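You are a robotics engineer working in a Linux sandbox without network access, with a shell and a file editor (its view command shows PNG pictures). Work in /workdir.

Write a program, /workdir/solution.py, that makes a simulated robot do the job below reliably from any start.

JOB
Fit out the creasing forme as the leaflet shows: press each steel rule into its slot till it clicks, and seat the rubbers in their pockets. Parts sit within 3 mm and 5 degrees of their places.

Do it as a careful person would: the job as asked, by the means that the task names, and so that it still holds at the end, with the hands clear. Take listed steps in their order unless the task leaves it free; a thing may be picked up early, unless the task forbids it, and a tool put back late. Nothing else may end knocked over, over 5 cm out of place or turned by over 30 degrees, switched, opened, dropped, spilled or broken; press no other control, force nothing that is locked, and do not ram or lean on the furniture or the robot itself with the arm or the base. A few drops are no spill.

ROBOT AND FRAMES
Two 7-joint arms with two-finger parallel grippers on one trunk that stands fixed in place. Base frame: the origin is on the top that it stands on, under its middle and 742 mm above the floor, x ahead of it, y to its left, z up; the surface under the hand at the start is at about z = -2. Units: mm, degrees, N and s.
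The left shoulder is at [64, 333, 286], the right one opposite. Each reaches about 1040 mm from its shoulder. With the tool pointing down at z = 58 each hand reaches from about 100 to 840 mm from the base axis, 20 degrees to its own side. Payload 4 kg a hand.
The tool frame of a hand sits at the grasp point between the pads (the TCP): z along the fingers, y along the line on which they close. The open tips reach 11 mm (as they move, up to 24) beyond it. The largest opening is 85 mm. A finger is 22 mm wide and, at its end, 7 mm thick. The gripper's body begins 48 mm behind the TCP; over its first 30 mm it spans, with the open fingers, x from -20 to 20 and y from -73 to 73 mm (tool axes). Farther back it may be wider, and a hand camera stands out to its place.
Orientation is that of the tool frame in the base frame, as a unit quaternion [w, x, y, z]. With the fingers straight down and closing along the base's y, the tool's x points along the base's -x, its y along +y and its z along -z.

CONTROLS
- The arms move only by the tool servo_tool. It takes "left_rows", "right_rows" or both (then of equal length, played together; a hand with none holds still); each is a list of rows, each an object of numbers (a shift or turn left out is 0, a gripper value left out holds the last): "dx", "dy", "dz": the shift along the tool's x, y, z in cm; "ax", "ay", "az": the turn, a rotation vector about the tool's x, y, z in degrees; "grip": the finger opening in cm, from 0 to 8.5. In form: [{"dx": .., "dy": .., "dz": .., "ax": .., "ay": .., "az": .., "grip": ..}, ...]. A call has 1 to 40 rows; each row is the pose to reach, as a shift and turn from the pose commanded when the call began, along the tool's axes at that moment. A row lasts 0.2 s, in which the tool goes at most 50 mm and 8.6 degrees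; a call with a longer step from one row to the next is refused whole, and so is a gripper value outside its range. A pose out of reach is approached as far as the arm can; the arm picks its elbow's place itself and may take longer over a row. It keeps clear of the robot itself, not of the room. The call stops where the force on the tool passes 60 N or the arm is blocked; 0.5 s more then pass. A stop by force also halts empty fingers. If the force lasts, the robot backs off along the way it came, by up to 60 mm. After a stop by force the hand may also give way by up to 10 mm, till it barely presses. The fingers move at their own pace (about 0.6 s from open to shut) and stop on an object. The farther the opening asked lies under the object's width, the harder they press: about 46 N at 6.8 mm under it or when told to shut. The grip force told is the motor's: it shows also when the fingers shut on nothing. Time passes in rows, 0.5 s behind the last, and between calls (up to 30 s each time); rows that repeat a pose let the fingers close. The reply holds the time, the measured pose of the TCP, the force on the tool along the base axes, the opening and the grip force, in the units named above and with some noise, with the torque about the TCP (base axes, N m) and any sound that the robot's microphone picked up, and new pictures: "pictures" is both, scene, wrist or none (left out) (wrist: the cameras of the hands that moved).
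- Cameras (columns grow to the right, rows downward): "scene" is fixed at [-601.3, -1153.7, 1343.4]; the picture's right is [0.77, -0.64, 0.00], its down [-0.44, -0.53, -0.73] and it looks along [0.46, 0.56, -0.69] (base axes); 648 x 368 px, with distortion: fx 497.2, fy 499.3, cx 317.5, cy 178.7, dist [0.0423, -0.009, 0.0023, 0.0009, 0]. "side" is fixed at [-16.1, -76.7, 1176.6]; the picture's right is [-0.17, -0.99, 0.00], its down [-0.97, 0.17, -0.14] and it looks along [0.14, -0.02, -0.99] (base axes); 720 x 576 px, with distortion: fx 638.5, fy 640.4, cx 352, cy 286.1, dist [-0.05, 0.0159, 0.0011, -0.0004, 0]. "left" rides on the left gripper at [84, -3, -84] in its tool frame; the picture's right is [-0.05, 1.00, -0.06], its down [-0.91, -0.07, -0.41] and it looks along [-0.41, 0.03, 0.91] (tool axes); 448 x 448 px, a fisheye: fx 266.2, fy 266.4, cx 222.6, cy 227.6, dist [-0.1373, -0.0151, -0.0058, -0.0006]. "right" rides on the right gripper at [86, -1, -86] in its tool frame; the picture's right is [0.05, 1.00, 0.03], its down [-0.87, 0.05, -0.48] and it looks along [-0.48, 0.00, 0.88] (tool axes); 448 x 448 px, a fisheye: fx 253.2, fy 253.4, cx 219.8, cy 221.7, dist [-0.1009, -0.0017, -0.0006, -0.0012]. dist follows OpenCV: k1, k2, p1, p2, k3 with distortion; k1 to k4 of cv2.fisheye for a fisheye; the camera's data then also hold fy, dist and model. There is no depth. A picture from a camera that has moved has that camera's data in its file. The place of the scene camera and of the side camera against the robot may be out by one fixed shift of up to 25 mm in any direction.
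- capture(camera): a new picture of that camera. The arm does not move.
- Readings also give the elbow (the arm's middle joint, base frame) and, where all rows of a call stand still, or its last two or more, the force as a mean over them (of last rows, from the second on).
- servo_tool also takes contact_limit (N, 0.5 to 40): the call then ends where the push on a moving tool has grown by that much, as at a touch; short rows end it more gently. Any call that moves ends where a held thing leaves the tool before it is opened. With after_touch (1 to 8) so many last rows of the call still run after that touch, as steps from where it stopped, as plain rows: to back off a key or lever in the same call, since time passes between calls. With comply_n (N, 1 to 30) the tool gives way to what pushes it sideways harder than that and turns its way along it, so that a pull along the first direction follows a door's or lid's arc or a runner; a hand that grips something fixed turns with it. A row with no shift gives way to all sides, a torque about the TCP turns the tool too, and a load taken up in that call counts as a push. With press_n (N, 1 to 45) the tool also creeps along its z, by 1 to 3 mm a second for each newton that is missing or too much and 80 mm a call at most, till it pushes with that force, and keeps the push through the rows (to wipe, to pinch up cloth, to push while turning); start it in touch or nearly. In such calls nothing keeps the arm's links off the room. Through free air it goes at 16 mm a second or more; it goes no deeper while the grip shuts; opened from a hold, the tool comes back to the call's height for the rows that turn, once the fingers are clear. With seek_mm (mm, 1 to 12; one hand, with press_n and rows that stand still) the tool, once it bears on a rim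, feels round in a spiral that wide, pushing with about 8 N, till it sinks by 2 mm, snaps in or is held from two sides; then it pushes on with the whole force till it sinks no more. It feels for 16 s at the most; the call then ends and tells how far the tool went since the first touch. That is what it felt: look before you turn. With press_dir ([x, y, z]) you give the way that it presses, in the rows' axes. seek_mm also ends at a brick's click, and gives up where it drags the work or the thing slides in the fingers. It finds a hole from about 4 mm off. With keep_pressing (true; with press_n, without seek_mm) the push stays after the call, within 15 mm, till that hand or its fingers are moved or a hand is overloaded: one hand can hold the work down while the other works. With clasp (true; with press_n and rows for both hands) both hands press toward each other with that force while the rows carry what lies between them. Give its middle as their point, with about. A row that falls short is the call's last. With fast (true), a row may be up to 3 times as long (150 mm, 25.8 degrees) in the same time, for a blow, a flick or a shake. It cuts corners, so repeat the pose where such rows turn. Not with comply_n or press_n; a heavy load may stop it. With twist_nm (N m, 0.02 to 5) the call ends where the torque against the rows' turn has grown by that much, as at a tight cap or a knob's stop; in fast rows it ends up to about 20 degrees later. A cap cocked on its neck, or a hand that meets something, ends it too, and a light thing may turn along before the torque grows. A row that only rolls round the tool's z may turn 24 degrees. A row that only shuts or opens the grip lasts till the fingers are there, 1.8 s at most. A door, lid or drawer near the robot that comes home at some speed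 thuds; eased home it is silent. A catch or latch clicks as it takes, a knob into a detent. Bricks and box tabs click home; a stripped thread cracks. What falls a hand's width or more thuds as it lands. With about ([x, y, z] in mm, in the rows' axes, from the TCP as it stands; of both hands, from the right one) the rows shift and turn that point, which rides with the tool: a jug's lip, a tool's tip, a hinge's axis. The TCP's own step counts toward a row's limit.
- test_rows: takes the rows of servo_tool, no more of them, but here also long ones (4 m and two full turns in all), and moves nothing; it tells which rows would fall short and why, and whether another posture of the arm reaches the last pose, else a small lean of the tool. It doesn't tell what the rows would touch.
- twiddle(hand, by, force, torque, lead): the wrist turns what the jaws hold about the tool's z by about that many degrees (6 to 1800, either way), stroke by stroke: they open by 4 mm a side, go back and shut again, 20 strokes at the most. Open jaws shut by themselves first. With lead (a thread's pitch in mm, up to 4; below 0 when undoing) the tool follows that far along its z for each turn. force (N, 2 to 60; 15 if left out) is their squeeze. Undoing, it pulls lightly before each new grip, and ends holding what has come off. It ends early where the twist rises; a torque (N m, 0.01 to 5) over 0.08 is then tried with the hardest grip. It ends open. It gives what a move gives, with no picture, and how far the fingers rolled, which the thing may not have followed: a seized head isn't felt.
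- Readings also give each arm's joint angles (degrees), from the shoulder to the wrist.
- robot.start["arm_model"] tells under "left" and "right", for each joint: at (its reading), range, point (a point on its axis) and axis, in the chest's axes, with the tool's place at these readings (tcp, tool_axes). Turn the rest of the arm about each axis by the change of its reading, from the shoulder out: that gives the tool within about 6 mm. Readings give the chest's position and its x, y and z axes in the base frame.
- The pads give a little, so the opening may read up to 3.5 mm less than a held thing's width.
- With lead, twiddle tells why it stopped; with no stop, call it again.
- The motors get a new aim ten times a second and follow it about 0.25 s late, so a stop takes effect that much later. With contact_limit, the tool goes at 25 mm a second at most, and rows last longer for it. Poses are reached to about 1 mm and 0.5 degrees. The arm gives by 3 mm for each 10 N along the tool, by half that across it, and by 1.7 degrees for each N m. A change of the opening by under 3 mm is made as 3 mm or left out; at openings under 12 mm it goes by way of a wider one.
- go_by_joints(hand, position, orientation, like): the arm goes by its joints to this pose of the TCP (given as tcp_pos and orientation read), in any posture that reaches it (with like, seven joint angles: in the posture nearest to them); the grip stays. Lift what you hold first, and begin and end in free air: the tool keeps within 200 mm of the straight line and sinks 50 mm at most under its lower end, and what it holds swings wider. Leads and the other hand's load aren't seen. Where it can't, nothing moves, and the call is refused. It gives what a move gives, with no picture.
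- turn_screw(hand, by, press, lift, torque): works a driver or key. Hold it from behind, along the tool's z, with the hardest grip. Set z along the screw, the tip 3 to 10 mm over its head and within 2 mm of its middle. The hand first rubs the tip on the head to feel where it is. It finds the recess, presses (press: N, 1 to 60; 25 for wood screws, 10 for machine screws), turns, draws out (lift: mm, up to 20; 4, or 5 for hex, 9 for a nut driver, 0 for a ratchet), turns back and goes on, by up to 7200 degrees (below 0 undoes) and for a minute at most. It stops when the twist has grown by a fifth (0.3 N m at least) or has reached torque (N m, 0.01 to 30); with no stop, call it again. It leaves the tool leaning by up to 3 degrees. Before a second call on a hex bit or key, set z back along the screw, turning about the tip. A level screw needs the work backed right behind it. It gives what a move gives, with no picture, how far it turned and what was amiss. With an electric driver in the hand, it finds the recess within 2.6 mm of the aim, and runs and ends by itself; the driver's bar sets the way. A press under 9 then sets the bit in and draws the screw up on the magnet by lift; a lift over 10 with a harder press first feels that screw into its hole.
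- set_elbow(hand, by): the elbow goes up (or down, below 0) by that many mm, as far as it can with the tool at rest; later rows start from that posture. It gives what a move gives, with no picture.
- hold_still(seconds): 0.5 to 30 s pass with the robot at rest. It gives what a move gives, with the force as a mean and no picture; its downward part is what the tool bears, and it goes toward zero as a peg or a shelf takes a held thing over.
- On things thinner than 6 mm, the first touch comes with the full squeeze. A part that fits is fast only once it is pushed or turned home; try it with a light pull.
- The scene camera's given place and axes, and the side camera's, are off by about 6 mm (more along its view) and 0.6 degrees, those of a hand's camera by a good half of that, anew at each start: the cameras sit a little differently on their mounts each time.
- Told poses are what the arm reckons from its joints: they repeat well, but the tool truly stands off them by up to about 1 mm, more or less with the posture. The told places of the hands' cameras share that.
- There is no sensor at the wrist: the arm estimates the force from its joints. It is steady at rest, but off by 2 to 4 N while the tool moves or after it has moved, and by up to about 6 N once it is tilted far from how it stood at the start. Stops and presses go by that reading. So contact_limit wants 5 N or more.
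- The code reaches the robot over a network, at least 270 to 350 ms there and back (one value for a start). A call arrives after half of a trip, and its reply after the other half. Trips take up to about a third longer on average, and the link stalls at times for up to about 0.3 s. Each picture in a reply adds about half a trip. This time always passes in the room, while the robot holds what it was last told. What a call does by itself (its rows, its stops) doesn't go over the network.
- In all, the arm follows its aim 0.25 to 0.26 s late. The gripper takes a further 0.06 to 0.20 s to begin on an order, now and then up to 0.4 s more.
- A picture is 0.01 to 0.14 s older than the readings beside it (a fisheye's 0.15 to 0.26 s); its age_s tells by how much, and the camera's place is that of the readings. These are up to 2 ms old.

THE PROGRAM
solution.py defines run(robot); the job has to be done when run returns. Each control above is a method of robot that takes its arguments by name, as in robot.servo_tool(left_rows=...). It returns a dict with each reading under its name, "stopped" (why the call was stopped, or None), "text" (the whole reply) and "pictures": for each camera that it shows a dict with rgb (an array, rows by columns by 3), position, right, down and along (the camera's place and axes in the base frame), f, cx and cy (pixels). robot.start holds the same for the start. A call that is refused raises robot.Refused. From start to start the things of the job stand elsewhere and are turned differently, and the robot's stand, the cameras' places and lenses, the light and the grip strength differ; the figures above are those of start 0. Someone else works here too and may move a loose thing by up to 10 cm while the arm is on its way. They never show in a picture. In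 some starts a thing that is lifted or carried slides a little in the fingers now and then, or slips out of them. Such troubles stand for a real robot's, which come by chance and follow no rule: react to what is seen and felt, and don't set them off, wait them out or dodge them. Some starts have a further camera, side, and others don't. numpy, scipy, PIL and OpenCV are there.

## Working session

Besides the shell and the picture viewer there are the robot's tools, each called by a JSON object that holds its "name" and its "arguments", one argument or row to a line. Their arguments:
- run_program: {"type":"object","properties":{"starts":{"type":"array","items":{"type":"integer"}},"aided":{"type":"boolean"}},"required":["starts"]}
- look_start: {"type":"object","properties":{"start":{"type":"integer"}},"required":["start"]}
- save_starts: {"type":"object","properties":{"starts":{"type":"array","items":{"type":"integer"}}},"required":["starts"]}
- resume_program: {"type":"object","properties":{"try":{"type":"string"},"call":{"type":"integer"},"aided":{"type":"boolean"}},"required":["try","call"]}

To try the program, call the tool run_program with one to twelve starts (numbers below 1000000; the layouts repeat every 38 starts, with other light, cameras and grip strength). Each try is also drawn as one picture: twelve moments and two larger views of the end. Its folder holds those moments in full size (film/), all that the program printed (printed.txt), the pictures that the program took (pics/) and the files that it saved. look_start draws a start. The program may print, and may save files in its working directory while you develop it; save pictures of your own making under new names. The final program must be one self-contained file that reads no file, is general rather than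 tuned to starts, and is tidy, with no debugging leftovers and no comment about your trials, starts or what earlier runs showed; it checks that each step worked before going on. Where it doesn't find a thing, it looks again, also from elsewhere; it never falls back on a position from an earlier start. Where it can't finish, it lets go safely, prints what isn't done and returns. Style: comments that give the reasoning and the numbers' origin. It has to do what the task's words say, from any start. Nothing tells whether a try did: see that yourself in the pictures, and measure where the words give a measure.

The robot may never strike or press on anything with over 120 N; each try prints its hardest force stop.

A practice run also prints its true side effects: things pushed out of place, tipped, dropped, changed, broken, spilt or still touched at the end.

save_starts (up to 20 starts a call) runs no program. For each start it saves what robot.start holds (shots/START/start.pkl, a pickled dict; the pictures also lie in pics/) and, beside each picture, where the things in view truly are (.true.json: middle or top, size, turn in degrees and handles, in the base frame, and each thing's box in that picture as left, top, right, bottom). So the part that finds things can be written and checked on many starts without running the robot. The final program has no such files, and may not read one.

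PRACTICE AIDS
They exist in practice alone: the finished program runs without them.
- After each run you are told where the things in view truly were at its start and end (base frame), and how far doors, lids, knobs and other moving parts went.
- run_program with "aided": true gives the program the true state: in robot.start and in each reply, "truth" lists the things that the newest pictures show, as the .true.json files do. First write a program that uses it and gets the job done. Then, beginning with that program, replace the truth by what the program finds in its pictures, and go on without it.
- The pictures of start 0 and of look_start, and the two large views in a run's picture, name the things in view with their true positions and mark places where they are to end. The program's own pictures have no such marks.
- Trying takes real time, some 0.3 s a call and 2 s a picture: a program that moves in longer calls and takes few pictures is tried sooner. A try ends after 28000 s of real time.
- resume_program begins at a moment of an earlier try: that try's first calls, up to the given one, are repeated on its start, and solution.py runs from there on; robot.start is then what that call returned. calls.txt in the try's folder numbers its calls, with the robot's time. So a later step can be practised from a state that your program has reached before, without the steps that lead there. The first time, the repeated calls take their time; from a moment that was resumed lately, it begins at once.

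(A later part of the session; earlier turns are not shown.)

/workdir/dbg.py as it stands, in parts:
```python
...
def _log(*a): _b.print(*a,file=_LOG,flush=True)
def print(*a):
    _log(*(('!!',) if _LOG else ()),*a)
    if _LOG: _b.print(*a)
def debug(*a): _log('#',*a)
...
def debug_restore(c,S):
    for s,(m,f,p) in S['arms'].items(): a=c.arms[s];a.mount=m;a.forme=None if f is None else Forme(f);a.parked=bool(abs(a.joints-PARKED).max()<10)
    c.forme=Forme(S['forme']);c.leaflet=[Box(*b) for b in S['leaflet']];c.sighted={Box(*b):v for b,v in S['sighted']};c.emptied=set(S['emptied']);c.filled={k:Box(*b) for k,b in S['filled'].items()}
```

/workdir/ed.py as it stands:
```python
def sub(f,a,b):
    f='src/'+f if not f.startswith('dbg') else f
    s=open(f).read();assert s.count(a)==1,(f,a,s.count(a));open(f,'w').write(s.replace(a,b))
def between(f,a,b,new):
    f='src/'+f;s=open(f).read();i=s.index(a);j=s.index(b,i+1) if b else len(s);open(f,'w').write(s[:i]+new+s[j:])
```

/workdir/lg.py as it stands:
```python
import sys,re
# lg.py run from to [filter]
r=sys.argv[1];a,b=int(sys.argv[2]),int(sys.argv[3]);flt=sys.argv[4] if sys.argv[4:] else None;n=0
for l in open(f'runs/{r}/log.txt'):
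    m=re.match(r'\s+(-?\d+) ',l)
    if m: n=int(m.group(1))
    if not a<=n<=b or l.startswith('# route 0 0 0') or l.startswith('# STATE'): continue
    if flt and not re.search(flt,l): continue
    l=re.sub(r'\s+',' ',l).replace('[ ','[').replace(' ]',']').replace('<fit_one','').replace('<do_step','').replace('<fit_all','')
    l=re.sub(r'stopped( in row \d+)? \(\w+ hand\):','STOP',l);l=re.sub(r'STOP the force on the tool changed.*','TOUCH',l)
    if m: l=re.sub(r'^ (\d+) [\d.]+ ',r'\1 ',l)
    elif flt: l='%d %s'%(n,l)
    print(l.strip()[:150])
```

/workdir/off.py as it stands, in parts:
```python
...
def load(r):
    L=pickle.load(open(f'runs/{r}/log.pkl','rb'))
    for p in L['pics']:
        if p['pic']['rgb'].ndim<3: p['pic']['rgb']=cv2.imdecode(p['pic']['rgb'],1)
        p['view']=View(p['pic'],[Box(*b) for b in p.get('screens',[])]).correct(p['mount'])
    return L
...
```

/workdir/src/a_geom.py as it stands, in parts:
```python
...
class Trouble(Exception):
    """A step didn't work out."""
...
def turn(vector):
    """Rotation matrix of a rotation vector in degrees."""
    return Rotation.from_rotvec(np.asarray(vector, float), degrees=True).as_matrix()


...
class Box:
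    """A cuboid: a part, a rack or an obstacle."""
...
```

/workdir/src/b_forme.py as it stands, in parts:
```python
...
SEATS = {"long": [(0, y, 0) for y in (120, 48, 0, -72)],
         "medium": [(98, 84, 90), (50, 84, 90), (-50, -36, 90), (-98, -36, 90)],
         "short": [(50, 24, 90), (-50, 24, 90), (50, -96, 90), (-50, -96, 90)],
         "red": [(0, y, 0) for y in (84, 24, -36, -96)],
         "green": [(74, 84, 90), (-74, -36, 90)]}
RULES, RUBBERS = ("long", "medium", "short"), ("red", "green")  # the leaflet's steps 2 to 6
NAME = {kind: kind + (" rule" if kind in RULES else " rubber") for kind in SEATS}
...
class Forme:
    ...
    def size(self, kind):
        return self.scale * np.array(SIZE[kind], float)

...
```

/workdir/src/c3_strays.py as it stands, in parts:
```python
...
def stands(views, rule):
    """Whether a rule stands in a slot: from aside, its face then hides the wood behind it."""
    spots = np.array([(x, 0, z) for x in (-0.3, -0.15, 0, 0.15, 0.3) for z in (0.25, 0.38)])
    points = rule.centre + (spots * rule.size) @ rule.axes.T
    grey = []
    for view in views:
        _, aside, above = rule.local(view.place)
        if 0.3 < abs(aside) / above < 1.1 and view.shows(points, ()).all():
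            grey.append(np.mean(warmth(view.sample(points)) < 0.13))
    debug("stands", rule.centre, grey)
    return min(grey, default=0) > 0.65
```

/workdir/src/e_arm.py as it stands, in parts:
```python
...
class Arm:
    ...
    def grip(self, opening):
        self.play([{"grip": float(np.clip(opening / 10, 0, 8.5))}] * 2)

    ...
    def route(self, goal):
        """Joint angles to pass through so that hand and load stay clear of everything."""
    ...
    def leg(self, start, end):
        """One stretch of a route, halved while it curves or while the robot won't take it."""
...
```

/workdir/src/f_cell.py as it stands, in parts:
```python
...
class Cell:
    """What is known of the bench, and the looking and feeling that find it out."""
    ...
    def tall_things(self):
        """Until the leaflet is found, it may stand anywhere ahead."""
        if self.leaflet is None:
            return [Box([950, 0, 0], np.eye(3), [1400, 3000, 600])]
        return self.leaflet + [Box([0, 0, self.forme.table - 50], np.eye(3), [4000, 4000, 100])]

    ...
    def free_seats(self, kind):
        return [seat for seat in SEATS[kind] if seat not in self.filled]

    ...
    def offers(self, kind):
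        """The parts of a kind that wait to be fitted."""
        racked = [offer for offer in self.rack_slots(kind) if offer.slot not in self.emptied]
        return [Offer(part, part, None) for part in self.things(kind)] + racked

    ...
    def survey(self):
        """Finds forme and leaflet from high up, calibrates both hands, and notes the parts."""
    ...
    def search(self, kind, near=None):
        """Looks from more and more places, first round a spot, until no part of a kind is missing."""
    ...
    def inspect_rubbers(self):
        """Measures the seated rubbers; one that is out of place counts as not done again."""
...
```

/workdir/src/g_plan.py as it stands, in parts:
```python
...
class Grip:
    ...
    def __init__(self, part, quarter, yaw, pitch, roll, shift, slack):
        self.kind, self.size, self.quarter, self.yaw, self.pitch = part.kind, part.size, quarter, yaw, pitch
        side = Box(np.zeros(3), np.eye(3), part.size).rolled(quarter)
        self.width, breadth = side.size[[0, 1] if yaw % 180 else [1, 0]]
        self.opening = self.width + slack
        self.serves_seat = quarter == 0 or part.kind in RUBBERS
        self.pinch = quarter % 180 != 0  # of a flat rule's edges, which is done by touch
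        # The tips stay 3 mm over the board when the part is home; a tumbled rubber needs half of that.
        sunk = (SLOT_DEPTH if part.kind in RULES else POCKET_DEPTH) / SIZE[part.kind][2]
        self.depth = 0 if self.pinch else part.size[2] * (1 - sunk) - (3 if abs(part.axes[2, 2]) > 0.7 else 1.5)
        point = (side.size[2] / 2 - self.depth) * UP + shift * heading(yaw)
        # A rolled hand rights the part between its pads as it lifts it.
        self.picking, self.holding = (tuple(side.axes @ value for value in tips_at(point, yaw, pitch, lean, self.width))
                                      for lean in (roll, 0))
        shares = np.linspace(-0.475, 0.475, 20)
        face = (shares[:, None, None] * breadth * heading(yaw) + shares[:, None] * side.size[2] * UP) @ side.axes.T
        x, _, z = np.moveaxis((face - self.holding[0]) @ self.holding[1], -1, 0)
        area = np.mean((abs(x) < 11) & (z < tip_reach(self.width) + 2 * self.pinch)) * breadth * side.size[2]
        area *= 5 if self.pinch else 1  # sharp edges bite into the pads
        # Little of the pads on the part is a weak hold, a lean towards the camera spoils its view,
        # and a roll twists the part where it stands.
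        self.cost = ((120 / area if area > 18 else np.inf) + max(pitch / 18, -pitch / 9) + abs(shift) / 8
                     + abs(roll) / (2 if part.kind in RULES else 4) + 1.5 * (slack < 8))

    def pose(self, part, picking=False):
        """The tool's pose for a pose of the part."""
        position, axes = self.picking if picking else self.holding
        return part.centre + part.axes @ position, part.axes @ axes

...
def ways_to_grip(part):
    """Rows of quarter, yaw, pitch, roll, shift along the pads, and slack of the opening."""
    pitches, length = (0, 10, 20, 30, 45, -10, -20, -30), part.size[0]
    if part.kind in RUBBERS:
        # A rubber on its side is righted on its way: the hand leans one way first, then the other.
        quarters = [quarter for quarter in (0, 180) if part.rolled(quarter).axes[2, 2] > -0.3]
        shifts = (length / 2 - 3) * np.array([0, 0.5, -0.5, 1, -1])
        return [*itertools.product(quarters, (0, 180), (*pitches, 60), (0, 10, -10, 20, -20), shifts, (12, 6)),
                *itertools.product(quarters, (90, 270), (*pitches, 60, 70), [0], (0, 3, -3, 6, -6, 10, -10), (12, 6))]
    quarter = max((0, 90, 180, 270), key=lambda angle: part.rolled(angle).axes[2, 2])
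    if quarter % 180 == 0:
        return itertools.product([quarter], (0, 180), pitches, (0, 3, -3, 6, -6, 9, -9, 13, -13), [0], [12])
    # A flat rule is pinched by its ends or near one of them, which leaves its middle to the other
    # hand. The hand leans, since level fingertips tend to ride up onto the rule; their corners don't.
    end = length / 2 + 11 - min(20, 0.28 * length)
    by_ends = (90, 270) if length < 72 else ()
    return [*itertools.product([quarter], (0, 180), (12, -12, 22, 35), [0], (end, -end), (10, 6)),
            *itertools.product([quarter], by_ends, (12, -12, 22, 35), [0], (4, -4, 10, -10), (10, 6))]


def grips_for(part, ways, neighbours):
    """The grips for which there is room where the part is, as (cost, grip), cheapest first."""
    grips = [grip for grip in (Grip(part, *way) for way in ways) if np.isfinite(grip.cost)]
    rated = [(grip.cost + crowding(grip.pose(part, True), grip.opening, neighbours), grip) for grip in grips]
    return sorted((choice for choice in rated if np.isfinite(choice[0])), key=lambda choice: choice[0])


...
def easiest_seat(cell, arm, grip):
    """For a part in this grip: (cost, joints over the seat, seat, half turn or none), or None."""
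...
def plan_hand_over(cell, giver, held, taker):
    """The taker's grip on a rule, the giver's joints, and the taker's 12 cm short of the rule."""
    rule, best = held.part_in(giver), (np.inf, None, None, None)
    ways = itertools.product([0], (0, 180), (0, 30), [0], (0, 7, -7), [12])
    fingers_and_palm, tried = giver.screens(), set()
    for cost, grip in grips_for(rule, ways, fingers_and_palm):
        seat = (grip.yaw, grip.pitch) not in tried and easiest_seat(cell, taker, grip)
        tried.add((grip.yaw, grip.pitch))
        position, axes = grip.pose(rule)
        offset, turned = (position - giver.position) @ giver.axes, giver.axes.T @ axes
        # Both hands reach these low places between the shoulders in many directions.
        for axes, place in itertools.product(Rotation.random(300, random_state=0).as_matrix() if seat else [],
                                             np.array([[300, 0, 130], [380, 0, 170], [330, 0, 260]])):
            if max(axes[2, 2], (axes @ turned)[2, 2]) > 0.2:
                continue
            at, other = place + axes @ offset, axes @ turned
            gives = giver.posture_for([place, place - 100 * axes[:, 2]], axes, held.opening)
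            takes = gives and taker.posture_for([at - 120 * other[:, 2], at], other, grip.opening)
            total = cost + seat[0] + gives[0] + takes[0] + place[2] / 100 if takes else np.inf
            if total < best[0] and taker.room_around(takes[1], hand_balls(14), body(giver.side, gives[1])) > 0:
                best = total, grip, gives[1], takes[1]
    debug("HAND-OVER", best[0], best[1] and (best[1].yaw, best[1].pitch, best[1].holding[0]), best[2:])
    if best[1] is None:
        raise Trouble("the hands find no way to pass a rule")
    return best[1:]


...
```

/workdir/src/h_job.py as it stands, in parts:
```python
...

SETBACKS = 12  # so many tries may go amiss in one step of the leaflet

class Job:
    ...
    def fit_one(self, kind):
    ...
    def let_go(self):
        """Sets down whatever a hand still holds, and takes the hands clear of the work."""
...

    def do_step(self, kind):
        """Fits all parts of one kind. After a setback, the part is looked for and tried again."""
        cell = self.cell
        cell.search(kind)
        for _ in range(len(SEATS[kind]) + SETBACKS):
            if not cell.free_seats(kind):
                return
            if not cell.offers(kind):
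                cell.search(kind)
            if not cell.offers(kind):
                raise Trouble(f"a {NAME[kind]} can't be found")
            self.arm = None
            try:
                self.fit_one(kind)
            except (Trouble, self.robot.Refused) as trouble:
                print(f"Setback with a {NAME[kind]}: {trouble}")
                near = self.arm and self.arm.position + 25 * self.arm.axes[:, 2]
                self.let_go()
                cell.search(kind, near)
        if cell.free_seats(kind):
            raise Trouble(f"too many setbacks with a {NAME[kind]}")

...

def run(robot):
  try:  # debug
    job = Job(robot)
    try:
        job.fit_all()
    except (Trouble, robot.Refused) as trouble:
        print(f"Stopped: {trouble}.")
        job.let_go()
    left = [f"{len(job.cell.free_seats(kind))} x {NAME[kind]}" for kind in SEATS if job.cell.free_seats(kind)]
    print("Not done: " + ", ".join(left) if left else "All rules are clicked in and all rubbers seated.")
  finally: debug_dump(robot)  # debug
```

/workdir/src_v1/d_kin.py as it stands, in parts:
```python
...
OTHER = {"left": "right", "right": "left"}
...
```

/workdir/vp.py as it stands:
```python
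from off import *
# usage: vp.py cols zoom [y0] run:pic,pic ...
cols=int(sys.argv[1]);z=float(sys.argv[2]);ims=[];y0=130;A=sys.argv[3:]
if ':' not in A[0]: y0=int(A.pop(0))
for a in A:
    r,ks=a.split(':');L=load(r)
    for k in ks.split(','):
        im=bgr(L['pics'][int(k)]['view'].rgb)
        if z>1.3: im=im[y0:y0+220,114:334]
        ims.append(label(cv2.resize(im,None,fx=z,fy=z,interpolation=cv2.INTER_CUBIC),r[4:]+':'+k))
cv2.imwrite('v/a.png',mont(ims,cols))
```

```bash
cd /workdir && cat > t_ho.py <<'E'
from off import *
import off
off.debug=off.debug_reply=lambda *a:None
L=load('018_start7')
class R: start=L['start']
c=Cell(R);debug_restore(c,L['states'][44])
for k in RULES:
    p=Box([400,-300,c.forme.table+1],turn([90,0,0]),c.forme.size(k),k)
    G=grips_for(p,ways_to_grip(p),c.tall_things()[-1:])
    for cost,g in G:
        if g.opening-g.width<8 or g.yaw in (180,): continue
        a=c.arms['right'];a.position,a.axes=g.pose(p)
        t=time.time()
        try: h=plan_hand_over(c,a,g,c.arms['left']);s=(h[0].yaw,h[0].pitch,h[0].holding[0])
        except Trouble as e: s=e
        print(k,'%.1f'%cost,g.yaw,g.pitch,g.holding[0],s,'%.1fs'%(time.time()-t))
E
python3 t_ho.py
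```

```text
long 7.9 0 12 [34.26 26.76 -0.  ] (0, 30, array([-6.69,  0.  , 28.23])) 1.0s
long 8.4 0 12 [-42.29  26.76  -0.  ] (0, 0, array([ 0.  ,  0.  , 25.95])) 2.6s
long 8.6 0 -12 [-34.26  26.76  -0.  ] (180, 30, array([ 6.69, -0.  , 28.23])) 1.0s
long 9.0 0 -12 [42.29 26.76 -0.  ] (0, 0, array([ 0.  ,  0.  , 25.95])) 2.6s
long 9.8 0 22 [-44.17  27.38  -0.  ] (180, 0, array([ 0.  ,  0.  , 25.95])) 2.6s
medium 3.5 90 12 [ 0.   20.42 -1.33] (0, 0, array([ 0.  ,  0.  , 25.95])) 3.9s
medium 3.5 270 12 [-0.   20.42  1.33] (180, 0, array([ 0.  ,  0.  , 25.95])) 3.1s
medium 4.2 90 -12 [-0.   20.42  1.33] (180, 0, array([ 0.  ,  0.  , 25.95])) 3.0s
medium 4.2 270 -12 [ 0.   20.42 -1.33] (180, 0, array([ 0.  ,  0.  , 25.95])) 4.0s
medium 4.3 90 12 [ 0.   20.42 -7.33] (0, 0, array([ 0.  ,  0.  , 25.95])) 3.7s
medium 4.3 270 12 [-0.   20.42  7.33] (180, 0, array([ 0.  ,  0.  , 25.95])) 3.0s
medium 4.9 90 12 [-0.   20.42  6.67] (0, 0, array([ 0.  ,  0.  , 25.95])) 3.8s
medium 4.9 270 12 [ 0.   20.42 -6.67] (180, 0, array([ 0.  ,  0.  , 25.95])) 3.1s
medium 4.9 90 -12 [-0.   20.42  7.33] (180, 0, array([ 0.  ,  0.  , 25.95])) 2.9s
medium 4.9 270 -12 [ 0.   20.42 -7.33] (180, 0, array([ 0.  ,  0.  , 25.95])) 4.0s
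medium 5.6 90 -12 [ 0.   20.42 -6.67] (180, 0, array([ 0.  ,  0.  , 25.95])) 3.0s
medium 5.6 270 -12 [-0.   20.42  6.67] (180, 0, array([ 0.  ,  0.  , 25.95])) 4.0s
medium 6.5 90 22 [-0.   21.37  7.47] (0, 0, array([ 0.  ,  0.  , 25.95])) 4.1s
medium 6.5 270 22 [ 0.   21.37 -7.47] (180, 0, array([ 0.  ,  0.  , 25.95])) 2.8s
medium 6.8 0 12 [21.45 26.76 -0.  ] (0, 30, array([-6.69,  0.  , 28.23])) 1.0s
medium 6.9 90 22 [ 0.   21.37 -0.53] (0, 0, array([ 0.  ,  0.  , 25.95])) 4.1s
medium 6.9 270 22 [-0.   21.37  0.53] (180, 0, array([ 0.  ,  0.  , 25.95])) 2.8s
medium 7.5 0 -12 [-21.45  26.76  -0.  ] (180, 30, array([ 6.69, -0.  , 28.23])) 0.9s
medium 7.6 90 22 [ 0.   21.37 -6.53] (0, 0, array([ 0.  ,  0.  , 25.95])) 4.1s
medium 7.6 270 22 [-0.   21.37  6.53] (180, 0, array([ 0.  ,  0.  , 25.95])) 2.7s
medium 8.0 0 12 [-29.49  26.76  -0.  ] (0, 0, array([ 7.  ,  0.  , 25.95])) 2.6s
medium 8.1 0 22 [-31.37  27.38  -0.  ] (180, 30, array([ 6.69, -0.  , 28.23])) 2.5s
medium 8.7 0 -12 [29.49 26.76 -0.  ] (0, 30, array([-6.69,  0.  , 28.23])) 2.5s
medium 9.9 0 35 [18.62 26.97 -0.  ] the hands find no way to pass a rule 0.0s
short 3.5 90 12 [ 0.   25.2  -0.32] (0, 0, array([ 0.  ,  0.  , 25.95])) 3.7s
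short 3.5 270 12 [-0.   25.2   0.32] (180, 0, array([ 0.  ,  0.  , 25.95])) 2.9s
short 4.2 90 -12 [-0.   25.2   0.32] (180, 0, array([ 0.  ,  0.  , 25.95])) 2.8s
short 4.2 270 -12 [ 0.   25.2  -0.32] (180, 0, array([ 0.  ,  0.  , 25.95])) 3.7s
short 4.3 90 12 [ 0.   25.2  -6.32] (0, 0, array([ 0.  ,  0.  , 25.95])) 3.6s
short 4.3 270 12 [-0.   25.2   6.32] (180, 0, array([ 0.  ,  0.  , 25.95])) 3.0s
short 4.9 90 12 [-0.   25.2   7.68] (0, 0, array([ 0.  ,  0.  , 25.95])) 3.9s
short 4.9 270 12 [ 0.   25.2  -7.68] (180, 0, array([ 0.  ,  0.  , 25.95])) 3.2s
short 4.9 90 -12 [-0.   25.2   6.32] (180, 0, array([ 0.  ,  0.  , 25.95])) 3.1s
short 4.9 270 -12 [ 0.   25.2  -6.32] (180, 0, array([ 0.  ,  0.  , 25.95])) 4.0s
short 5.6 90 -12 [ 0.   25.2  -7.68] (180, 0, array([ 0.  ,  0.  , 25.95])) 3.0s
short 5.6 270 -12 [-0.   25.2   7.68] (180, 0, array([ 0.  ,  0.  , 25.95])) 4.1s
short 5.6 0 12 [16.03 26.76 -0.  ] (0, 30, array([-6.69,  0.  , 28.23])) 1.0s
short 6.3 0 -12 [-16.03  26.76  -0.  ] (180, 30, array([ 6.69, -0.  , 28.23])) 1.0s
short 6.5 90 22 [-0.  25.9  9.3] (0, 0, array([ 0.  ,  0.  , 25.95])) 4.3s
short 6.5 270 22 [ 0.  25.9 -9.3] (180, 0, array([ 0.  ,  0.  , 25.95])) 2.9s
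short 6.9 90 22 [-0.  25.9  1.3] (0, 0, array([ 0.  ,  0.  , 25.95])) 4.3s
short 6.9 270 22 [ 0.  25.9 -1.3] (180, 0, array([ 0.  ,  0.  , 25.95])) 2.9s
short 7.6 90 22 [ 0.  25.9 -4.7] (0, 0, array([ 0.  ,  0.  , 25.95])) 4.3s
short 7.6 270 22 [-0.  25.9  4.7] (180, 0, array([ 0.  ,  0.  , 25.95])) 2.9s
short 8.5 0 22 [14.15 27.38 -0.  ] (0, 30, array([-13.69,   0.  ,  28.23])) 1.1s
```

```bash
cd /workdir && python3 - <<'E'
from ed import *
sub('g_plan.py','''(0, 180), (12, -12, 22, 35), [0], (end''','''(0, 180), (12, -12, 22), [0], (end''')
sub('g_plan.py','''by_ends, (12, -12, 22, 35), [0]''','''by_ends, (12, -12, 22), [0]''')
sub('g_plan.py','''+ 1.5 * (slack < 8))''','''+ 18 / slack)''')
sub('g_plan.py','''(0, 7, -7), [12])''','''(0, 7, -7), (26, 12))''')
sub('h_job.py','''SETBACKS = 12  # so many tries may go amiss in one step of the leaflet''','''TRIES = 10  # for one part; after a slip it may take several to drag it clear and right it''')
between('h_job.py','''    def do_step(self, kind):''','''def run(robot)''','''    def fill_a_seat(self, kind):
        """Fits one part of a kind. After a setback, the part is looked for and tried again."""
        cell, done = self.cell, len(self.cell.filled)
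        for _ in range(TRIES):
            if not cell.offers(kind):
                cell.search(kind)
            if not cell.offers(kind):
                raise Trouble(f"a {NAME[kind]} can't be found")
            self.arm = None
            try:
                self.fit_one(kind)
            except (Trouble, self.robot.Refused) as trouble:
                print(f"Setback with a {NAME[kind]}: {trouble}")
                near = self.arm and self.arm.position + 25 * self.arm.axes[:, 2]
                self.let_go()
                cell.search(kind, near)
            if len(cell.filled) > done:
                return
        raise Trouble(f"too many setbacks with a {NAME[kind]}")

    def fit_all(self):
        """The leaflet's steps in their order; rubbers aren't clicked in, so they are measured."""
        cell = self.cell
        cell.survey()
        for _ in range(len(SEATS) + 4):
            kinds = [kind for kind in RULES + RUBBERS if cell.free_seats(kind)]
            if not kinds:
                return
            cell.search(kinds[0])
            while cell.free_seats(kinds[0]):
                self.fill_a_seat(kinds[0])
            if kinds[0] in RUBBERS:
                cell.inspect_rubbers()


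''')
E
sed -i "s/replace('<do_step','')/replace('<do_step','').replace('<fill_a_seat','')/" lg.py
cat > x6.py <<'E'
_put=Job.put;_fill=Job.fill_a_seat;_last=[None];TRIES=6
def _test_put(self,arm,grip):
    key=len(self.cell.filled)
    if key!=_last[0]:
        _last[0]=key;rng=np.random.default_rng(int(abs(self.cell.forme.yaw*10))+key)
        goal=easiest_seat(self.cell,arm,grip)[1];C=arm.route(goal);t=rng.uniform(0.03,1)
        n=[abs(b-a).max() for a,b in zip(C,C[1:])];left=t*sum(n)
        for a,b,k in zip(C,C[1:],n):
            if k>1 and left>0: arm.leg(a,a+(b-a)*min(1,left/k))
            left-=k
        arm.grip(arm.opening+10)
        raise Trouble('TEST drop')
    _put(self,arm,grip);debug('TEST ok',grip.kind)
def _test_fill(self,kind):
    try: _fill(self,kind)
    except Trouble as e:
        debug('TEST FAILED',kind,e);c=self.cell;self.let_go()
        if kind in RULES:
            for b in [b for b in c.sighted if b.kind==kind]: del c.sighted[b]
        for s in c.free_seats(kind): c.filled[s]=Box([0,0,-999],np.eye(3),[1,1,1])
Job.put=_test_put;Job.fill_a_seat=_test_fill
def print(*a): _log('!!',*a)
E
sh xb.sh x6.py; nproc
```

```text
2
```

{"name": "run_program", "arguments": {
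  "starts": [1,6,8,9],
  "aided": true
}}

```text
start 1: the program ran to its end; ended at 4580 s after 1855 calls; force stops 0; side effects: none; picture: runs/023_start1/film.png
truly, at the start (base frame, mm): ejection rubber middle [197.0, -157.0, 0.0], turned -13.0 degrees; ejection rubber middle [629.0, 252.0, 0.0], turned 160.0 degrees; ejection rubber middle [523.0, 289.0, 0.0], turned 54.0 degrees; ejection rubber middle [198.0, 228.0, 0.0], turned -123.0 degrees; ejection rubber middle [348.0, 431.0, 0.0], turned -170.0 degrees; ejection rubber middle [146.0, -60.0, 0.0], turned 145.0 degrees; long creasing rule middle [338.0, 373.0, 10.0], turned 84.0 degrees; long creasing rule middle [334.0, 341.0, 10.0], turned 84.0 degrees; long creasing rule middle [331.0, 309.0, 10.0], turned 84.0 degrees; long creasing rule middle [328.0, 277.0, 10.0], turned 84.0 degrees; medium creasing rule middle [306.0, -152.0, 10.0], turned 74.0 degrees; medium creasing rule middle [339.0, -161.0, 10.0], turned 74.0 degrees; medium creasing rule middle [372.0, -171.0, 10.0], turned 74.0 degrees; medium creasing rule middle [405.0, -180.0, 10.0], turned 74.0 degrees; short creasing rule middle [283.0, -231.0, 10.0], turned 74.0 degrees; short creasing rule middle [316.0, -240.0, 10.0], turned 74.0 degrees
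truly, at the end (base frame, mm): ejection rubber middle [350.0, -32.0, 14.0], turned -95.0 degrees; ejection rubber middle [355.0, 25.0, 14.0], turned -95.0 degrees; ejection rubber middle [360.0, 81.0, 14.0], turned 85.0 degrees; ejection rubber middle [365.0, 139.0, 14.0], turned -95.0 degrees; ejection rubber middle [435.0, 132.0, 14.0], turned 85.0 degrees; ejection rubber middle [285.0, 30.0, 14.0], turned 85.0 degrees; long creasing rule middle [337.0, 373.0, 10.0], turned 84.0 degrees; long creasing rule middle [334.0, 341.0, 10.0], turned 84.0 degrees; long creasing rule middle [364.0, 239.0, -7.0], turned 81.0 degrees; long creasing rule middle [328.0, 276.0, 10.0], turned 84.0 degrees; medium creasing rule middle [458.0, 131.0, 9.0], turned 85.0 degrees; medium creasing rule middle [412.0, 134.0, 9.0], turned -95.0 degrees; medium creasing rule middle [262.0, 32.0, 9.0], turned -95.0 degrees; medium creasing rule middle [308.0, 28.0, 9.0], turned 85.0 degrees; short creasing rule middle [398.0, -37.0, 9.0], turned 85.0 degrees; short creasing rule middle [408.0, 77.0, 9.0], turned -95.0 degrees

start 6: the program ran to its end; ended at 6058 s after 2399 calls; force stops 0; side effects: kf red0 was dropped, not set down; picture: runs/023_start6/film.png
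truly, at the start (base frame, mm): ejection rubber middle [46.0, 247.0, 3.0], turned 152.0 degrees; ejection rubber middle [380.0, -370.0, 3.0], turned -83.0 degrees; ejection rubber middle [430.0, 283.0, 3.0], turned 39.0 degrees; ejection rubber middle [178.0, 180.0, 3.0], turned 98.0 degrees; ejection rubber middle [102.0, -191.0, 3.0], turned 66.0 degrees; ejection rubber middle [469.0, 204.0, 3.0], turned -104.0 degrees; long creasing rule middle [257.0, 353.0, 13.0], turned 84.0 degrees; long creasing rule middle [253.0, 321.0, 13.0], turned 84.0 degrees; long creasing rule middle [250.0, 290.0, 13.0], turned 84.0 degrees; long creasing rule middle [246.0, 258.0, 13.0], turned 84.0 degrees; medium creasing rule middle [181.0, -263.0, 13.0], turned 92.0 degrees; medium creasing rule middle [215.0, -262.0, 13.0], turned 92.0 degrees; medium creasing rule middle [249.0, -261.0, 13.0], turned 92.0 degrees; medium creasing rule middle [282.0, -260.0, 13.0], turned 92.0 degrees; short creasing rule middle [184.0, -344.0, 13.0], turned 92.0 degrees; short creasing rule middle [218.0, -343.0, 13.0], turned 92.0 degrees
truly, at the end (base frame, mm):

start 8: the program ran to its end; ended at 5290 s after 2107 calls; force stops 0; side effects: none; picture: runs/023_start8/film.png
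truly, at the start (base frame, mm): ejection rubber middle [325.0, 416.0, 6.0], turned 75.0 degrees; ejection rubber middle [72.0, 79.0, 6.0], turned -26.0 degrees; ejection rubber middle [76.0, 185.0, 6.0], turned 164.0 degrees; ejection rubber middle [132.0, -13.0, 6.0], turned -152.0 degrees; ejection rubber middle [57.0, -166.0, 6.0], turned -167.0 degrees; ejection rubber middle [199.0, -315.0, 6.0], turned -42.0 degrees; long creasing rule middle [379.0, -389.0, 16.0], turned -92.0 degrees; long creasing rule middle [380.0, -355.0, 16.0], turned -92.0 degrees; long creasing rule middle [381.0, -322.0, 16.0], turned -92.0 degrees; long creasing rule middle [382.0, -288.0, 16.0], turned -92.0 degrees; medium creasing rule middle [302.0, 247.0, 16.0], turned 100.0 degrees; medium creasing rule middle [267.0, 241.0, 16.0], turned 100.0 degrees; medium creasing rule middle [232.0, 235.0, 16.0], turned 100.0 degrees; medium creasing rule middle [197.0, 229.0, 16.0], turned 100.0 degrees; short creasing rule middle [288.0, 331.0, 16.0], turned 100.0 degrees; short creasing rule middle [253.0, 325.0, 16.0], turned 100.0 degrees
truly, at the end (base frame, mm): ejection rubber middle [337.0, 105.0, 22.0], turned 129.0 degrees; ejection rubber middle [316.0, -10.0, 22.0], turned -89.0 degrees; ejection rubber middle [326.0, 12.0, 22.0], turned 88.0 degrees; ejection rubber middle [323.0, -130.0, 22.0], turned -91.0 degrees; ejection rubber middle [74.0, -162.0, 6.0], turned -162.0 degrees; ejection rubber middle [248.0, -72.0, 21.0], turned -89.0 degrees; long creasing rule middle [321.0, -34.0, 16.0], turned -89.0 degrees; long creasing rule middle [369.0, 63.0, 24.0], turned 1.0 degrees; long creasing rule middle [318.0, 85.0, 16.0], turned -89.0 degrees; long creasing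 rule middle [322.0, -106.0, 16.0], turned 91.0 degrees; medium creasing rule middle [416.0, 52.0, 16.0], turned -89.0 degrees; medium creasing rule middle [301.0, 44.0, 17.0], turned 36.0 degrees; medium creasing rule middle [231.0, 235.0, 16.0], turned 100.0 degrees; medium creasing rule middle [285.0, 151.0, 13.0], turned 96.0 degrees; short creasing rule middle [287.0, 331.0, 16.0], turned 100.0 degrees; short creasing rule middle [252.0, 325.0, 16.0], turned 100.0 degrees

start 9: the program ran to its end; ended at 4750 s after 1984 calls; force stops 0; side effects: truck was pushed out of place; picture: runs/023_start9/film.png
truly, at the start (base frame, mm): ejection rubber middle [308.0, 346.0, 4.0], turned -47.0 degrees; ejection rubber middle [488.0, 198.0, 4.0], turned 104.0 degrees; ejection rubber middle [159.0, -105.0, 4.0], turned 179.0 degrees; ejection rubber middle [526.0, -356.0, 4.0], turned -55.0 degrees; ejection rubber middle [170.0, 195.0, 4.0], turned -86.0 degrees; ejection rubber middle [152.0, -187.0, 4.0], turned 176.0 degrees; long creasing rule middle [266.0, 280.0, 16.0], turned 88.0 degrees; long creasing rule middle [265.0, 243.0, 16.0], turned 88.0 degrees; long creasing rule middle [263.0, 207.0, 16.0], turned 88.0 degrees; long creasing rule middle [262.0, 170.0, 16.0], turned 88.0 degrees; medium creasing rule middle [209.0, -314.0, 16.0], turned 81.0 degrees; medium creasing rule middle [247.0, -320.0, 16.0], turned 81.0 degrees; medium creasing rule middle [285.0, -326.0, 16.0], turned 81.0 degrees; medium creasing rule middle [323.0, -332.0, 16.0], turned 81.0 degrees; short creasing rule middle [194.0, -405.0, 16.0], turned 81.0 degrees; short creasing rule middle [232.0, -411.0, 16.0], turned 81.0 degrees
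truly, at the end (base frame, mm): ejection rubber middle [337.0, -47.0, 21.0], turned -89.0 degrees; ejection rubber middle [447.0, 73.0, 24.0], turned 96.0 degrees; ejection rubber middle [189.0, -85.0, 4.0], turned -167.0 degrees; ejection rubber middle [335.0, 17.0, 21.0], turned 91.0 degrees; ejection rubber middle [415.0, 20.0, 21.0], turned -89.0 degrees; ejection rubber middle [175.0, -223.0, 2.0], turned 109.0 degrees; long creasing rule middle [340.0, -150.0, 15.0], turned 91.0 degrees; long creasing rule middle [339.0, 91.0, 15.0], turned 91.0 degrees; long creasing rule middle [335.0, 56.0, 15.0], turned 92.0 degrees; long creasing rule middle [262.0, 171.0, 16.0], turned 88.0 degrees; medium creasing rule middle [389.0, 19.0, 15.0], turned -88.0 degrees; medium creasing rule middle [286.0, -113.0, 15.0], turned 91.0 degrees; medium creasing rule middle [234.0, -114.0, 15.0], turned 92.0 degrees; medium creasing rule middle [441.0, 20.0, 15.0], turned -88.0 degrees; short creasing rule middle [194.0, -401.0, 16.0], turned 81.0 degrees; short creasing rule middle [232.0, -407.0, 16.0], turned 81.0 degrees
```

```bash
cd /workdir; cat > sm.py <<'E'
import sys,re
# one-line history of setbacks
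AB={'TEST drop':'DROP','a part slipped as it was lifted':'slip','the fingers missed a part':'miss','the other hand missed a rule':'homiss',"a part isn't where it was":'notthere','the hand met something on its way':'met',"a rule doesn't click, so it is taken to be upside down":'noclick','the arm was stopped on its way':'stopped',"a part didn't get into its seat":'noseat',"a rubber wasn't felt to sink into its pocket":'nosink'}
for r in sys.argv[1:]:
    n=0;o=[]
    for l in open(f'runs/{r}/log.txt'):
        m=re.match(r'\s+(-?\d+) ',l)
        if m: n=int(m.group(1))
        if l.startswith('!!'):
            m=re.match(r'!! Setback with a (\w+) \w+: (.*)',l)
            if m: s=AB.get(m.group(2),m.group(2));o.append(('\n  %s '%m.group(1) if s=='DROP' else '')+'%d:%s'%(n,s))
            else: o.append('%d:%s'%(n,l[3:].strip()))
        elif l.startswith('# TEST'): o.append('%d:%s'%(n,l[7:].strip()[:50]))
        elif re.match('# (DRAG|REFUSED|OTHER)',l): o.append('%d:%s'%(n,l.split()[1].lower()))
    print(r,' '.join(o))
E
python3 sm.py 023_start1 023_start6 023_start8 023_start9
```

```text
023_start1 
  long 54:DROP 77:miss 95:miss 111:miss 134:miss 155:miss 166:FAILED long too many setbacks with a long rule 
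  medium 179:DROP 252:noclick 264:refused 289:ok medium 
  medium 299:DROP 355:ok medium 
  medium 366:DROP 438:noclick 452:refused 478:ok medium 
  medium 488:DROP 514:refused 515:refused 516:refused 543:ok medium 
  short 553:DROP 564:drag 585:drag 645:ok short 
  short 655:DROP 812:ok short 818:miss 
  short 846:DROP 865:miss 890:miss 937:ok short 949:miss 1090:miss 1113:miss 1134:miss 1154:miss 1274:miss 1287:FAILED short too many setbacks with a short rule 
  red 1302:DROP 1333:ok red 
  red 1350:DROP 1403:ok red 
  red 1413:DROP 1442:the arm falls short of a pose 1456:notthere 1471:refused 1479:met 1517:ok red 1517:drag 
  red 1554:DROP 1588:refused 1601:ok red 
  green 1628:DROP 1631:refused 1631:refused 1633:refused 1641:notthere 1718:notthere 1798:ok green 
  green 1808:DROP 1833:ok green 1845:All rules are clicked in and all rubbers seated.
023_start6 
  long 55:DROP 190:refused 190:refused 191:refused 243:ok long 
  long 253:DROP 412:miss 564:miss 720:miss 871:miss 1026:miss 1164:FAILED long too many setbacks with a long rule 
  medium 1177:DROP 1360:met 1549:met 1622:ok medium 
  medium 1645:DROP 1713:noclick 1745:ok medium 
  medium 1771:DROP 1839:refused 1949:ok medium 2034:FAILED medium a medium rule can't be found 
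  short 2058:DROP 2194:other 2200:miss 2265:FAILED short no clear way for the arm 2266:no clear way for the arm 2267:no clear way for the arm 2268:no clear way for the arm 
  red 2282:DROP 2289:notthere 2298:miss 2299:FAILED red too many setbacks with a red rubber 
  green 2327:DROP 2345:ok green 2352:notthere 2356:notthere 2360:notthere 2364:notthere 2371:notthere 2375:notthere 2376:FAILED green too many setbacks with a green rubber 2395:All rules are clicked in and all rubbers seated.
023_start8 
  long 55:DROP 244:ok long 
  long 255:DROP 452:ok long 460:slip 627:stopped 794:refused 796:refused 821:ok long 908:FAILED long a long rule can't be found 
  medium 921:DROP 969:ok medium 
  medium 979:DROP 1147:noseat 1246:noclick 1267:miss 1285:miss 1311:miss 1321:FAILED medium too many setbacks with a medium rule 1332:refused 1333:refused 1334:refused 1337:the arm falls short of a pose 
  short 1349:DROP 1370:miss 1393:miss 1415:the hands find no way to pass a rule 1440:miss 1451:FAILED short too many setbacks with a short rule 
  red 1467:DROP 1488:nosink 1501:met 1545:ok red 
  red 1561:DROP 1583:met 1652:met 1679:ok red 1685:notthere 1830:stopped 1862:nosink 1892:nosink 1929:nosink 1958:nosink 1966:FAILED red too many setbacks with a red rubber 
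  red 1988:DROP 1989:drag 1989:a part is out of reach 1990:drag 1990:a part is out of reach 1991:drag 1991:a part is out of reach 1992:drag 1992:a part is out of reach 1993:drag 1993:a part is out of reach 1994:FAILED red too many setbacks with a red rubber 2006:drag 2006:a part is out of reach 2007:drag 2007:a part is out of reach 2008:drag 2008:a part is out of reach 2009:drag 2009:a part is out of reach 2010:drag 2010:a part is out of reach 2011:drag 2011:a part is out of reach 2012:FAILED red too many setbacks with a red rubber 2034:stopped 2040:notthere 2060:ok green 2067:notthere 2074:notthere 2078:notthere 2085:notthere 2086:drag 2086:a part is out of reach 2087:drag 2087:a part is out of reach 2088:FAILED green too many setbacks with a green rubber 2102:All rules are clicked in and all rubbers seated.
023_start9 
  long 57:DROP 108:ok long 
  long 119:DROP 288:ok long 296:slip 523:FAILED long a long rule can't be found 
  medium 543:DROP 630:ok medium 
  medium 647:DROP 696:ok medium 
  medium 713:DROP 740:refused 740:refused 758:refused 769:ok medium 
  medium 785:DROP 831:ok medium 
  short 844:DROP 976:miss 1088:miss 1213:ok short 1220:miss 1333:miss 1348:miss 1474:miss 1489:miss 1616:miss 1629:FAILED short too many setbacks with a short rule 1638:miss 
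  red 1649:DROP 1676:ok red 
  red 1686:DROP 1694:notthere 1776:ok red 1776:drag 1776:a part is out of reach 1777:drag 1777:a part is out of reach 1778:drag 1778:a part is out of reach 1779:drag 1779:a part is out of reach 1780:drag 1780:a part is out of reach 1781:drag 1781:a part is out of reach 1782:FAILED red too many setbacks with a red rubber 
  green 1805:DROP 1831:ok green 1836:notthere 1840:notthere 1844:notthere 1924:notthere 
  green 1941:DROP 1956:drag 1971:FAILED green too many setbacks with a green rubber 1981:All rules are clicked in and all rubbers seated.
```

```bash
cd /workdir && python3 lg.py 023_start1 54 112 | grep -v "leg<\|route"; python3 lg.py 023_start6 253 413 "plate|PLAN|take|stands|DROP" | grep -v "leg<"; python3 lg.py 023_start6 252 254
```

```text
54 r grip<_test_put [363.6 254.3 92.9] y-8.4 t1 g 12.0 0 F [0 0 0]
!! Setback with a long rule: TEST drop
55 r move<back_off<let_go [363.3 253.5 100.4] y-8.4 t1 g 12.0 0 F [0 1 -1]
62 l grip<look_at<look_round [405.5 296.2 124.9] y-134.8 t15 g 84.8 0 F [1 0 0]
63 picture 15 look_at<look_round<look_for_rule
65 picture 16 look_at<look_round<look_for_rule
67 picture 17 look_at<look_round<look_for_rule
# stands [326.99 277. 9.91] [np.float64(0.0)]
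# stands [330.23 309.27 9.91] []
# stands [333.48 341.54 9.91] [np.float64(1.0)]
# stands [336.72 373.81 9.91] [np.float64(0.5)]
# stands [367.84 172.91 9.67] [np.float64(0.0), np.float64(0.0), np.float64(0.0)]
# stands [361.92 104.49 9.67] [np.float64(0.0)]
# stands [357.97 58.87 9.67] [np.float64(0.0)]
# stands [352.05 -9.55 9.67] []
# plate [364.43 238.36 -4.3 171.42 -2.07 -14.58] 0.46553552
# PLAN long right [364.43 238.61 -7.21] [0. 1. 0.] 270 180 22 [-28.95 27.38 -0.] 28.225665973660462
70 r grip<take [156.4 -712.7 452.8] y-75.9 t0 g 28.0 0 F [1 0 1]
74 picture 18 take
# plate [363.5 238.99 -6.21 171.17 0. -0.] 0.61310995
75 r move<settle<take [392.1 234.6 28.] y-8.6 t22 g 28.0 0 F [0 -2 1]
76 r move<touch<take [392. 234.6 23.7] y-8.6 t22 g 28.0 0 F [0 -1 2] TOUCH
77 r grip<take [392.1 234.7 23.6] y-8.6 t22 g 18.0 0 F [0 -1 0]
!! Setback with a long rule: the fingers missed a part
78 r move<back_off<let_go [392.3 234.6 100.9] y-8.7 t22 g 18.0 0 F [1 -1 -1]
84 picture 19 look_at<look_round<look_for_rule
86 picture 20 look_at<look_round<look_for_rule
88 picture 21 look_at<look_round<look_for_rule
# stands [326.99 277. 9.91] [np.float64(0.5)]
# stands [330.23 309.27 9.91] []
# stands [333.48 341.54 9.91] [np.float64(0.9)]
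# stands [336.72 373.81 9.91] [np.float64(0.5), np.float64(1.0)]
# stands [367.84 172.91 9.67] [np.float64(0.0), np.float64(0.0), np.float64(0.0)]
# stands [361.92 104.49 9.67] [np.float64(0.0), np.float64(0.0)]
# stands [357.97 58.87 9.67] [np.float64(0.0)]
# stands [352.05 -9.55 9.67] []
# plate [364.16 238.35 -5.13 171.59 -2.34 -9.11] 0.4871972
# PLAN long left [364.14 238.51 -7.21] [-0. 1. -0.] 270 180 12 [-30.85 26.77 -0.] 28.225665973660462
89 l grip<take [393.3 343.2 79.] y-85.9 t45 g 28.4 0 F [3 -2 1]
92 picture 22 take
# plate [363.96 238.83 -6.21 171.82 0. 0.] 0.5733466
93 l move<settle<take [394.4 234.5 27.3] y-8.2 t12 g 28.4 0 F [0 0 0]
94 l move<touch<take [394.3 234.7 23.1] y-8.2 t12 g 28.4 0 F [-1 0 1] TOUCH
95 l grip<take [394.6 234.7 23.] y-8.2 t12 g 17.6 0 F [0 1 0]
!! Setback with a long rule: the fingers missed a part
96 l move<back_off<let_go [394.1 234.4 100.5] y-8.2 t12 g 17.6 0 F [0 0 -1]
98 l grip<look_at<look_round [357.5 191.3 124.3] y45.1 t15 g 84.8 0 F [0 1 -2]
99 picture 23 look_at<look_round<look_for_rule
101 picture 24 look_at<look_round<look_for_rule
104 picture 25 look_at<look_round<look_for_rule
# stands [326.99 277. 9.91] [np.float64(0.5), np.float64(0.5)]
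# stands [330.23 309.27 9.91] [np.float64(0.0), np.float64(0.0), np.float64(0.0)]
# stands [333.48 341.54 9.91] [np.float64(0.7), np.float64(0.5), np.float64(0.5)]
# stands [336.72 373.81 9.91] [np.float64(0.5)]
# stands [367.84 172.91 9.67] []
# stands [361.92 104.49 9.67] []
# stands [357.97 58.87 9.67] []
# stands [352.05 -9.55 9.67] []
# plate [364.44 239.05 -6.26 170.3 -0.65 -3.] 0.44435906
# PLAN long left [364.44 239.11 -7.21] [0. 1. 0.] 270 0 -12 [-30.85 26.77 -0.] 28.225665973660462
105 l grip<take [453.7 137.7 79.5] y119.5 t45 g 28.4 0 F [1 0 1]
108 picture 26 take
# plate [364.42 238.66 -6.21 171.21 0. -0.] 0.42474294
109 l move<settle<take [394.7 234. 27.6] y171.2 t12 g 28.4 0 F [1 0 0]
110 l move<touch<take [395. 233.4 23.2] y171.3 t12 g 28.4 0 F [1 1 1] TOUCH
111 l grip<take [395. 233.4 23.1] y171.3 t12 g 17.6 0 F [1 0 0]
!! Setback with a long rule: the fingers missed a part
112 l move<back_off<let_go [395.5 233.5 100.3] y171.2 t12 g 17.6 0 F [0 0 0]
266 # stands [245.96 257.22 13.39] []
266 # stands [249.34 288.87 13.39] []
266 # stands [252.73 320.51 13.39] []
266 # stands [256.11 352.16 13.39] []
266 # stands [290.99 6.64 13.48] [np.float64(0.0), np.float64(0.0)]
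266 # stands [290.57 -38.24 13.48] [np.float64(0.0), np.float64(0.0)]
266 # stands [289.94 -105.57 13.48] []
266 # plate [325.83 136.5 -1.72 182.72 -0.55 2.04] 0.46287957
283 # stands [245.96 257.22 13.39] [np.float64(0.0)]
283 # stands [249.34 288.87 13.39] []
283 # stands [252.73 320.51 13.39] []
283 # stands [256.11 352.16 13.39] []
283 # stands [290.67 6.29 13.17] [np.float64(0.0)]
283 # stands [290.18 -38.63 13.17] [np.float64(0.0)]
283 # stands [289.45 -106.03 13.17] []
283 # plate [428.07 43.5 1.06 101.78 -3.21 -7.11] 0.2383077
289 # stands [245.96 257.22 13.39] [np.float64(0.0)]
289 # stands [249.34 288.87 13.39] [np.float64(0.8)]
289 # stands [252.73 320.51 13.39] [np.float64(0.0)]
289 # stands [256.11 352.16 13.39] [np.float64(0.0)]
289 # stands [290.67 6.29 13.17] []
289 # stands [290.18 -38.63 13.17] []
289 # stands [289.45 -106.03 13.17] []
289 # plate [324.81 136.87 -1.29 2.74 -0.07 -8.66] 0.4627558
295 # stands [245.96 257.22 13.39] []
295 # stands [249.34 288.87 13.39] []
295 # stands [252.73 320.51 13.39] []
295 # stands [256.11 352.16 13.39] []
295 # stands [290.67 6.29 13.17] [np.float64(0.0), np.float64(0.0)]
295 # stands [290.18 -38.63 13.17] [np.float64(0.0)]
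295 # stands [289.45 -106.03 13.17] [np.float64(0.0), np.float64(0.0)]
295 # plate [326.89 136.26 -1.8 0.83 -1.36 -0.64] 0.42309284
301 # stands [245.96 257.22 13.39] [np.float64(0.0), np.float64(0.0)]
301 # stands [249.34 288.87 13.39] [np.float64(0.9)]
301 # stands [252.73 320.51 13.39] [np.float64(0.0)]
301 # stands [256.11 352.16 13.39] [np.float64(0.0)]
301 # stands [290.67 6.29 13.17] []
301 # stands [290.18 -38.63 13.17] []
301 # stands [289.45 -106.03 13.17] []
301 # plate [325.89 136.81 -1.41 2.2 -0.13 -11.46] 0.4599224
312 # stands [245.96 257.22 13.39] [np.float64(0.0), np.float64(0.0)]
312 # stands [249.34 288.87 13.39] [np.float64(0.0)]
312 # stands [252.73 320.51 13.39] [np.float64(0.0)]
312 # stands [256.11 352.16 13.39] []
312 # stands [290.99 6.64 13.48] [np.float64(0.0)]
312 # stands [290.57 -38.24 13.48] []
312 # stands [289.94 -105.57 13.48] []
312 # plate [164.43 226.93 25.89 98.22 -21.63 -0.43] 0.21554424
324 # stands [245.96 257.22 13.39] []
324 # stands [249.34 288.87 13.39] []
324 # stands [252.73 320.51 13.39] []
324 # stands [256.11 352.16 13.39] []
324 # stands [290.99 6.64 13.48] [np.float64(0.0)]
324 # stands [290.57 -38.24 13.48] [np.float64(0.0)]
324 # stands [289.94 -105.57 13.48] [np.float64(0.0), np.float64(0.0)]
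324 # plate [486.89 83. 21.19 67.46 10.08 -0.06] 0.28265926
381 # stands [245.96 257.22 13.39] [np.float64(0.0), np.float64(0.0)]
381 # stands [249.34 288.87 13.39] [np.float64(0.5), np.float64(0.6)]
381 # stands [252.73 320.51 13.39] [np.float64(0.0), np.float64(0.0)]
381 # stands [256.11 352.16 13.39] [np.float64(0.0)]
381 # stands [290.67 6.29 13.17] []
381 # stands [290.18 -38.63 13.17] []
381 # stands [289.45 -106.03 13.17] []
381 # plate [323.88 211.91 5.58 171.21 -0.04 -6.77] 0.22110851
389 # stands [245.96 257.22 13.39] []
389 # stands [249.34 288.87 13.39] []
389 # stands [252.73 320.51 13.39] []
389 # stands [256.11 352.16 13.39] []
389 # stands [290.67 6.29 13.17] []
389 # stands [290.18 -38.63 13.17] []
389 # stands [289.45 -106.03 13.17] [np.float64(0.0)]
389 # plate [238.96 -199.19 -1.67 7.25 15.8 22.88] 0.25176683
395 # stands [245.96 257.22 13.39] []
395 # stands [249.34 288.87 13.39] []
395 # stands [252.73 320.51 13.39] []
395 # stands [256.11 352.16 13.39] []
395 # stands [290.67 6.29 13.17] [np.float64(0.0)]
395 # stands [290.18 -38.63 13.17] [np.float64(0.0), np.float64(0.0)]
395 # stands [289.45 -106.03 13.17] [np.float64(0.0), np.float64(0.0)]
395 # plate [326.34 136.24 -1.04 182.4 0.37 0.64] 0.5006828
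405 # stands [245.96 257.22 13.39] []
405 # stands [249.34 288.87 13.39] []
405 # stands [252.73 320.51 13.39] []
405 # stands [256.11 352.16 13.39] []
405 # stands [290.67 6.29 13.17] [np.float64(0.0), np.float64(0.0)]
405 # stands [290.18 -38.63 13.17] [np.float64(0.0), np.float64(0.0)]
405 # stands [289.45 -106.03 13.17] [np.float64(0.0)]
405 # plate [403.44 -227.45 -2.53 120.63 -2.98 -12.1] 0.19699459
405 # PLAN long left [326.34 136.23 -3.41] [-0. 1. 0.] 270 0 12 [-38.1 26.77 -0.] 31.810526081643854
406 l grip<take [363.8 -21.7 83.1] y-132.7 t45 g 31.5 0 F [-1 -1 -1]
409 picture 122 take
409 # plate [326.06 136.15 -2.41 -178.45 0. -0.] 0.5084216
410 l move<settle<take [363.6 137.4 31.6] y-178.4 t12 g 31.5 0 F [-1 -2 1]
411 l move<touch<take [364.3 137.3 26.5] y-178.4 t12 g 31.5 0 F [-1 -1 2] TOUCH
412 l grip<take [364.2 137.4 26.4] y-178.4 t12 g 17.9 0 F [0 -1 0]
252 r go_by_joints<leg<_test_put [323.2 125.4 98.6] y-7.9 t1 g 2.1 81 F [0 -1 -1]
253 r grip<_test_put [323.2 125.4 98.6] y-7.2 t1 g 12.0 0 F [0 0 -1]
!! Setback with a long rule: TEST drop
254 r move<back_off<let_go [323. 124.9 104.] y-7.2 t1 g 12.0 0 F [1 -1 -1]
```

```bash
cd /workdir && sed -i 's/debug("stands", rule.centre, grey)/debug("stands", rule.centre, np.array(grey))/' src/c3_strays.py && python3 vp.py 3 1 023_start1:15,16,18 023_start6:122,26,27; python3 lg.py 023_start6 253 270 "picture"
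```

```text
257 picture 69 look_at<look_round<look_for_rule
261 picture 70 look_at<look_round<look_for_rule
266 picture 71 look_at<look_round<look_for_rule
```

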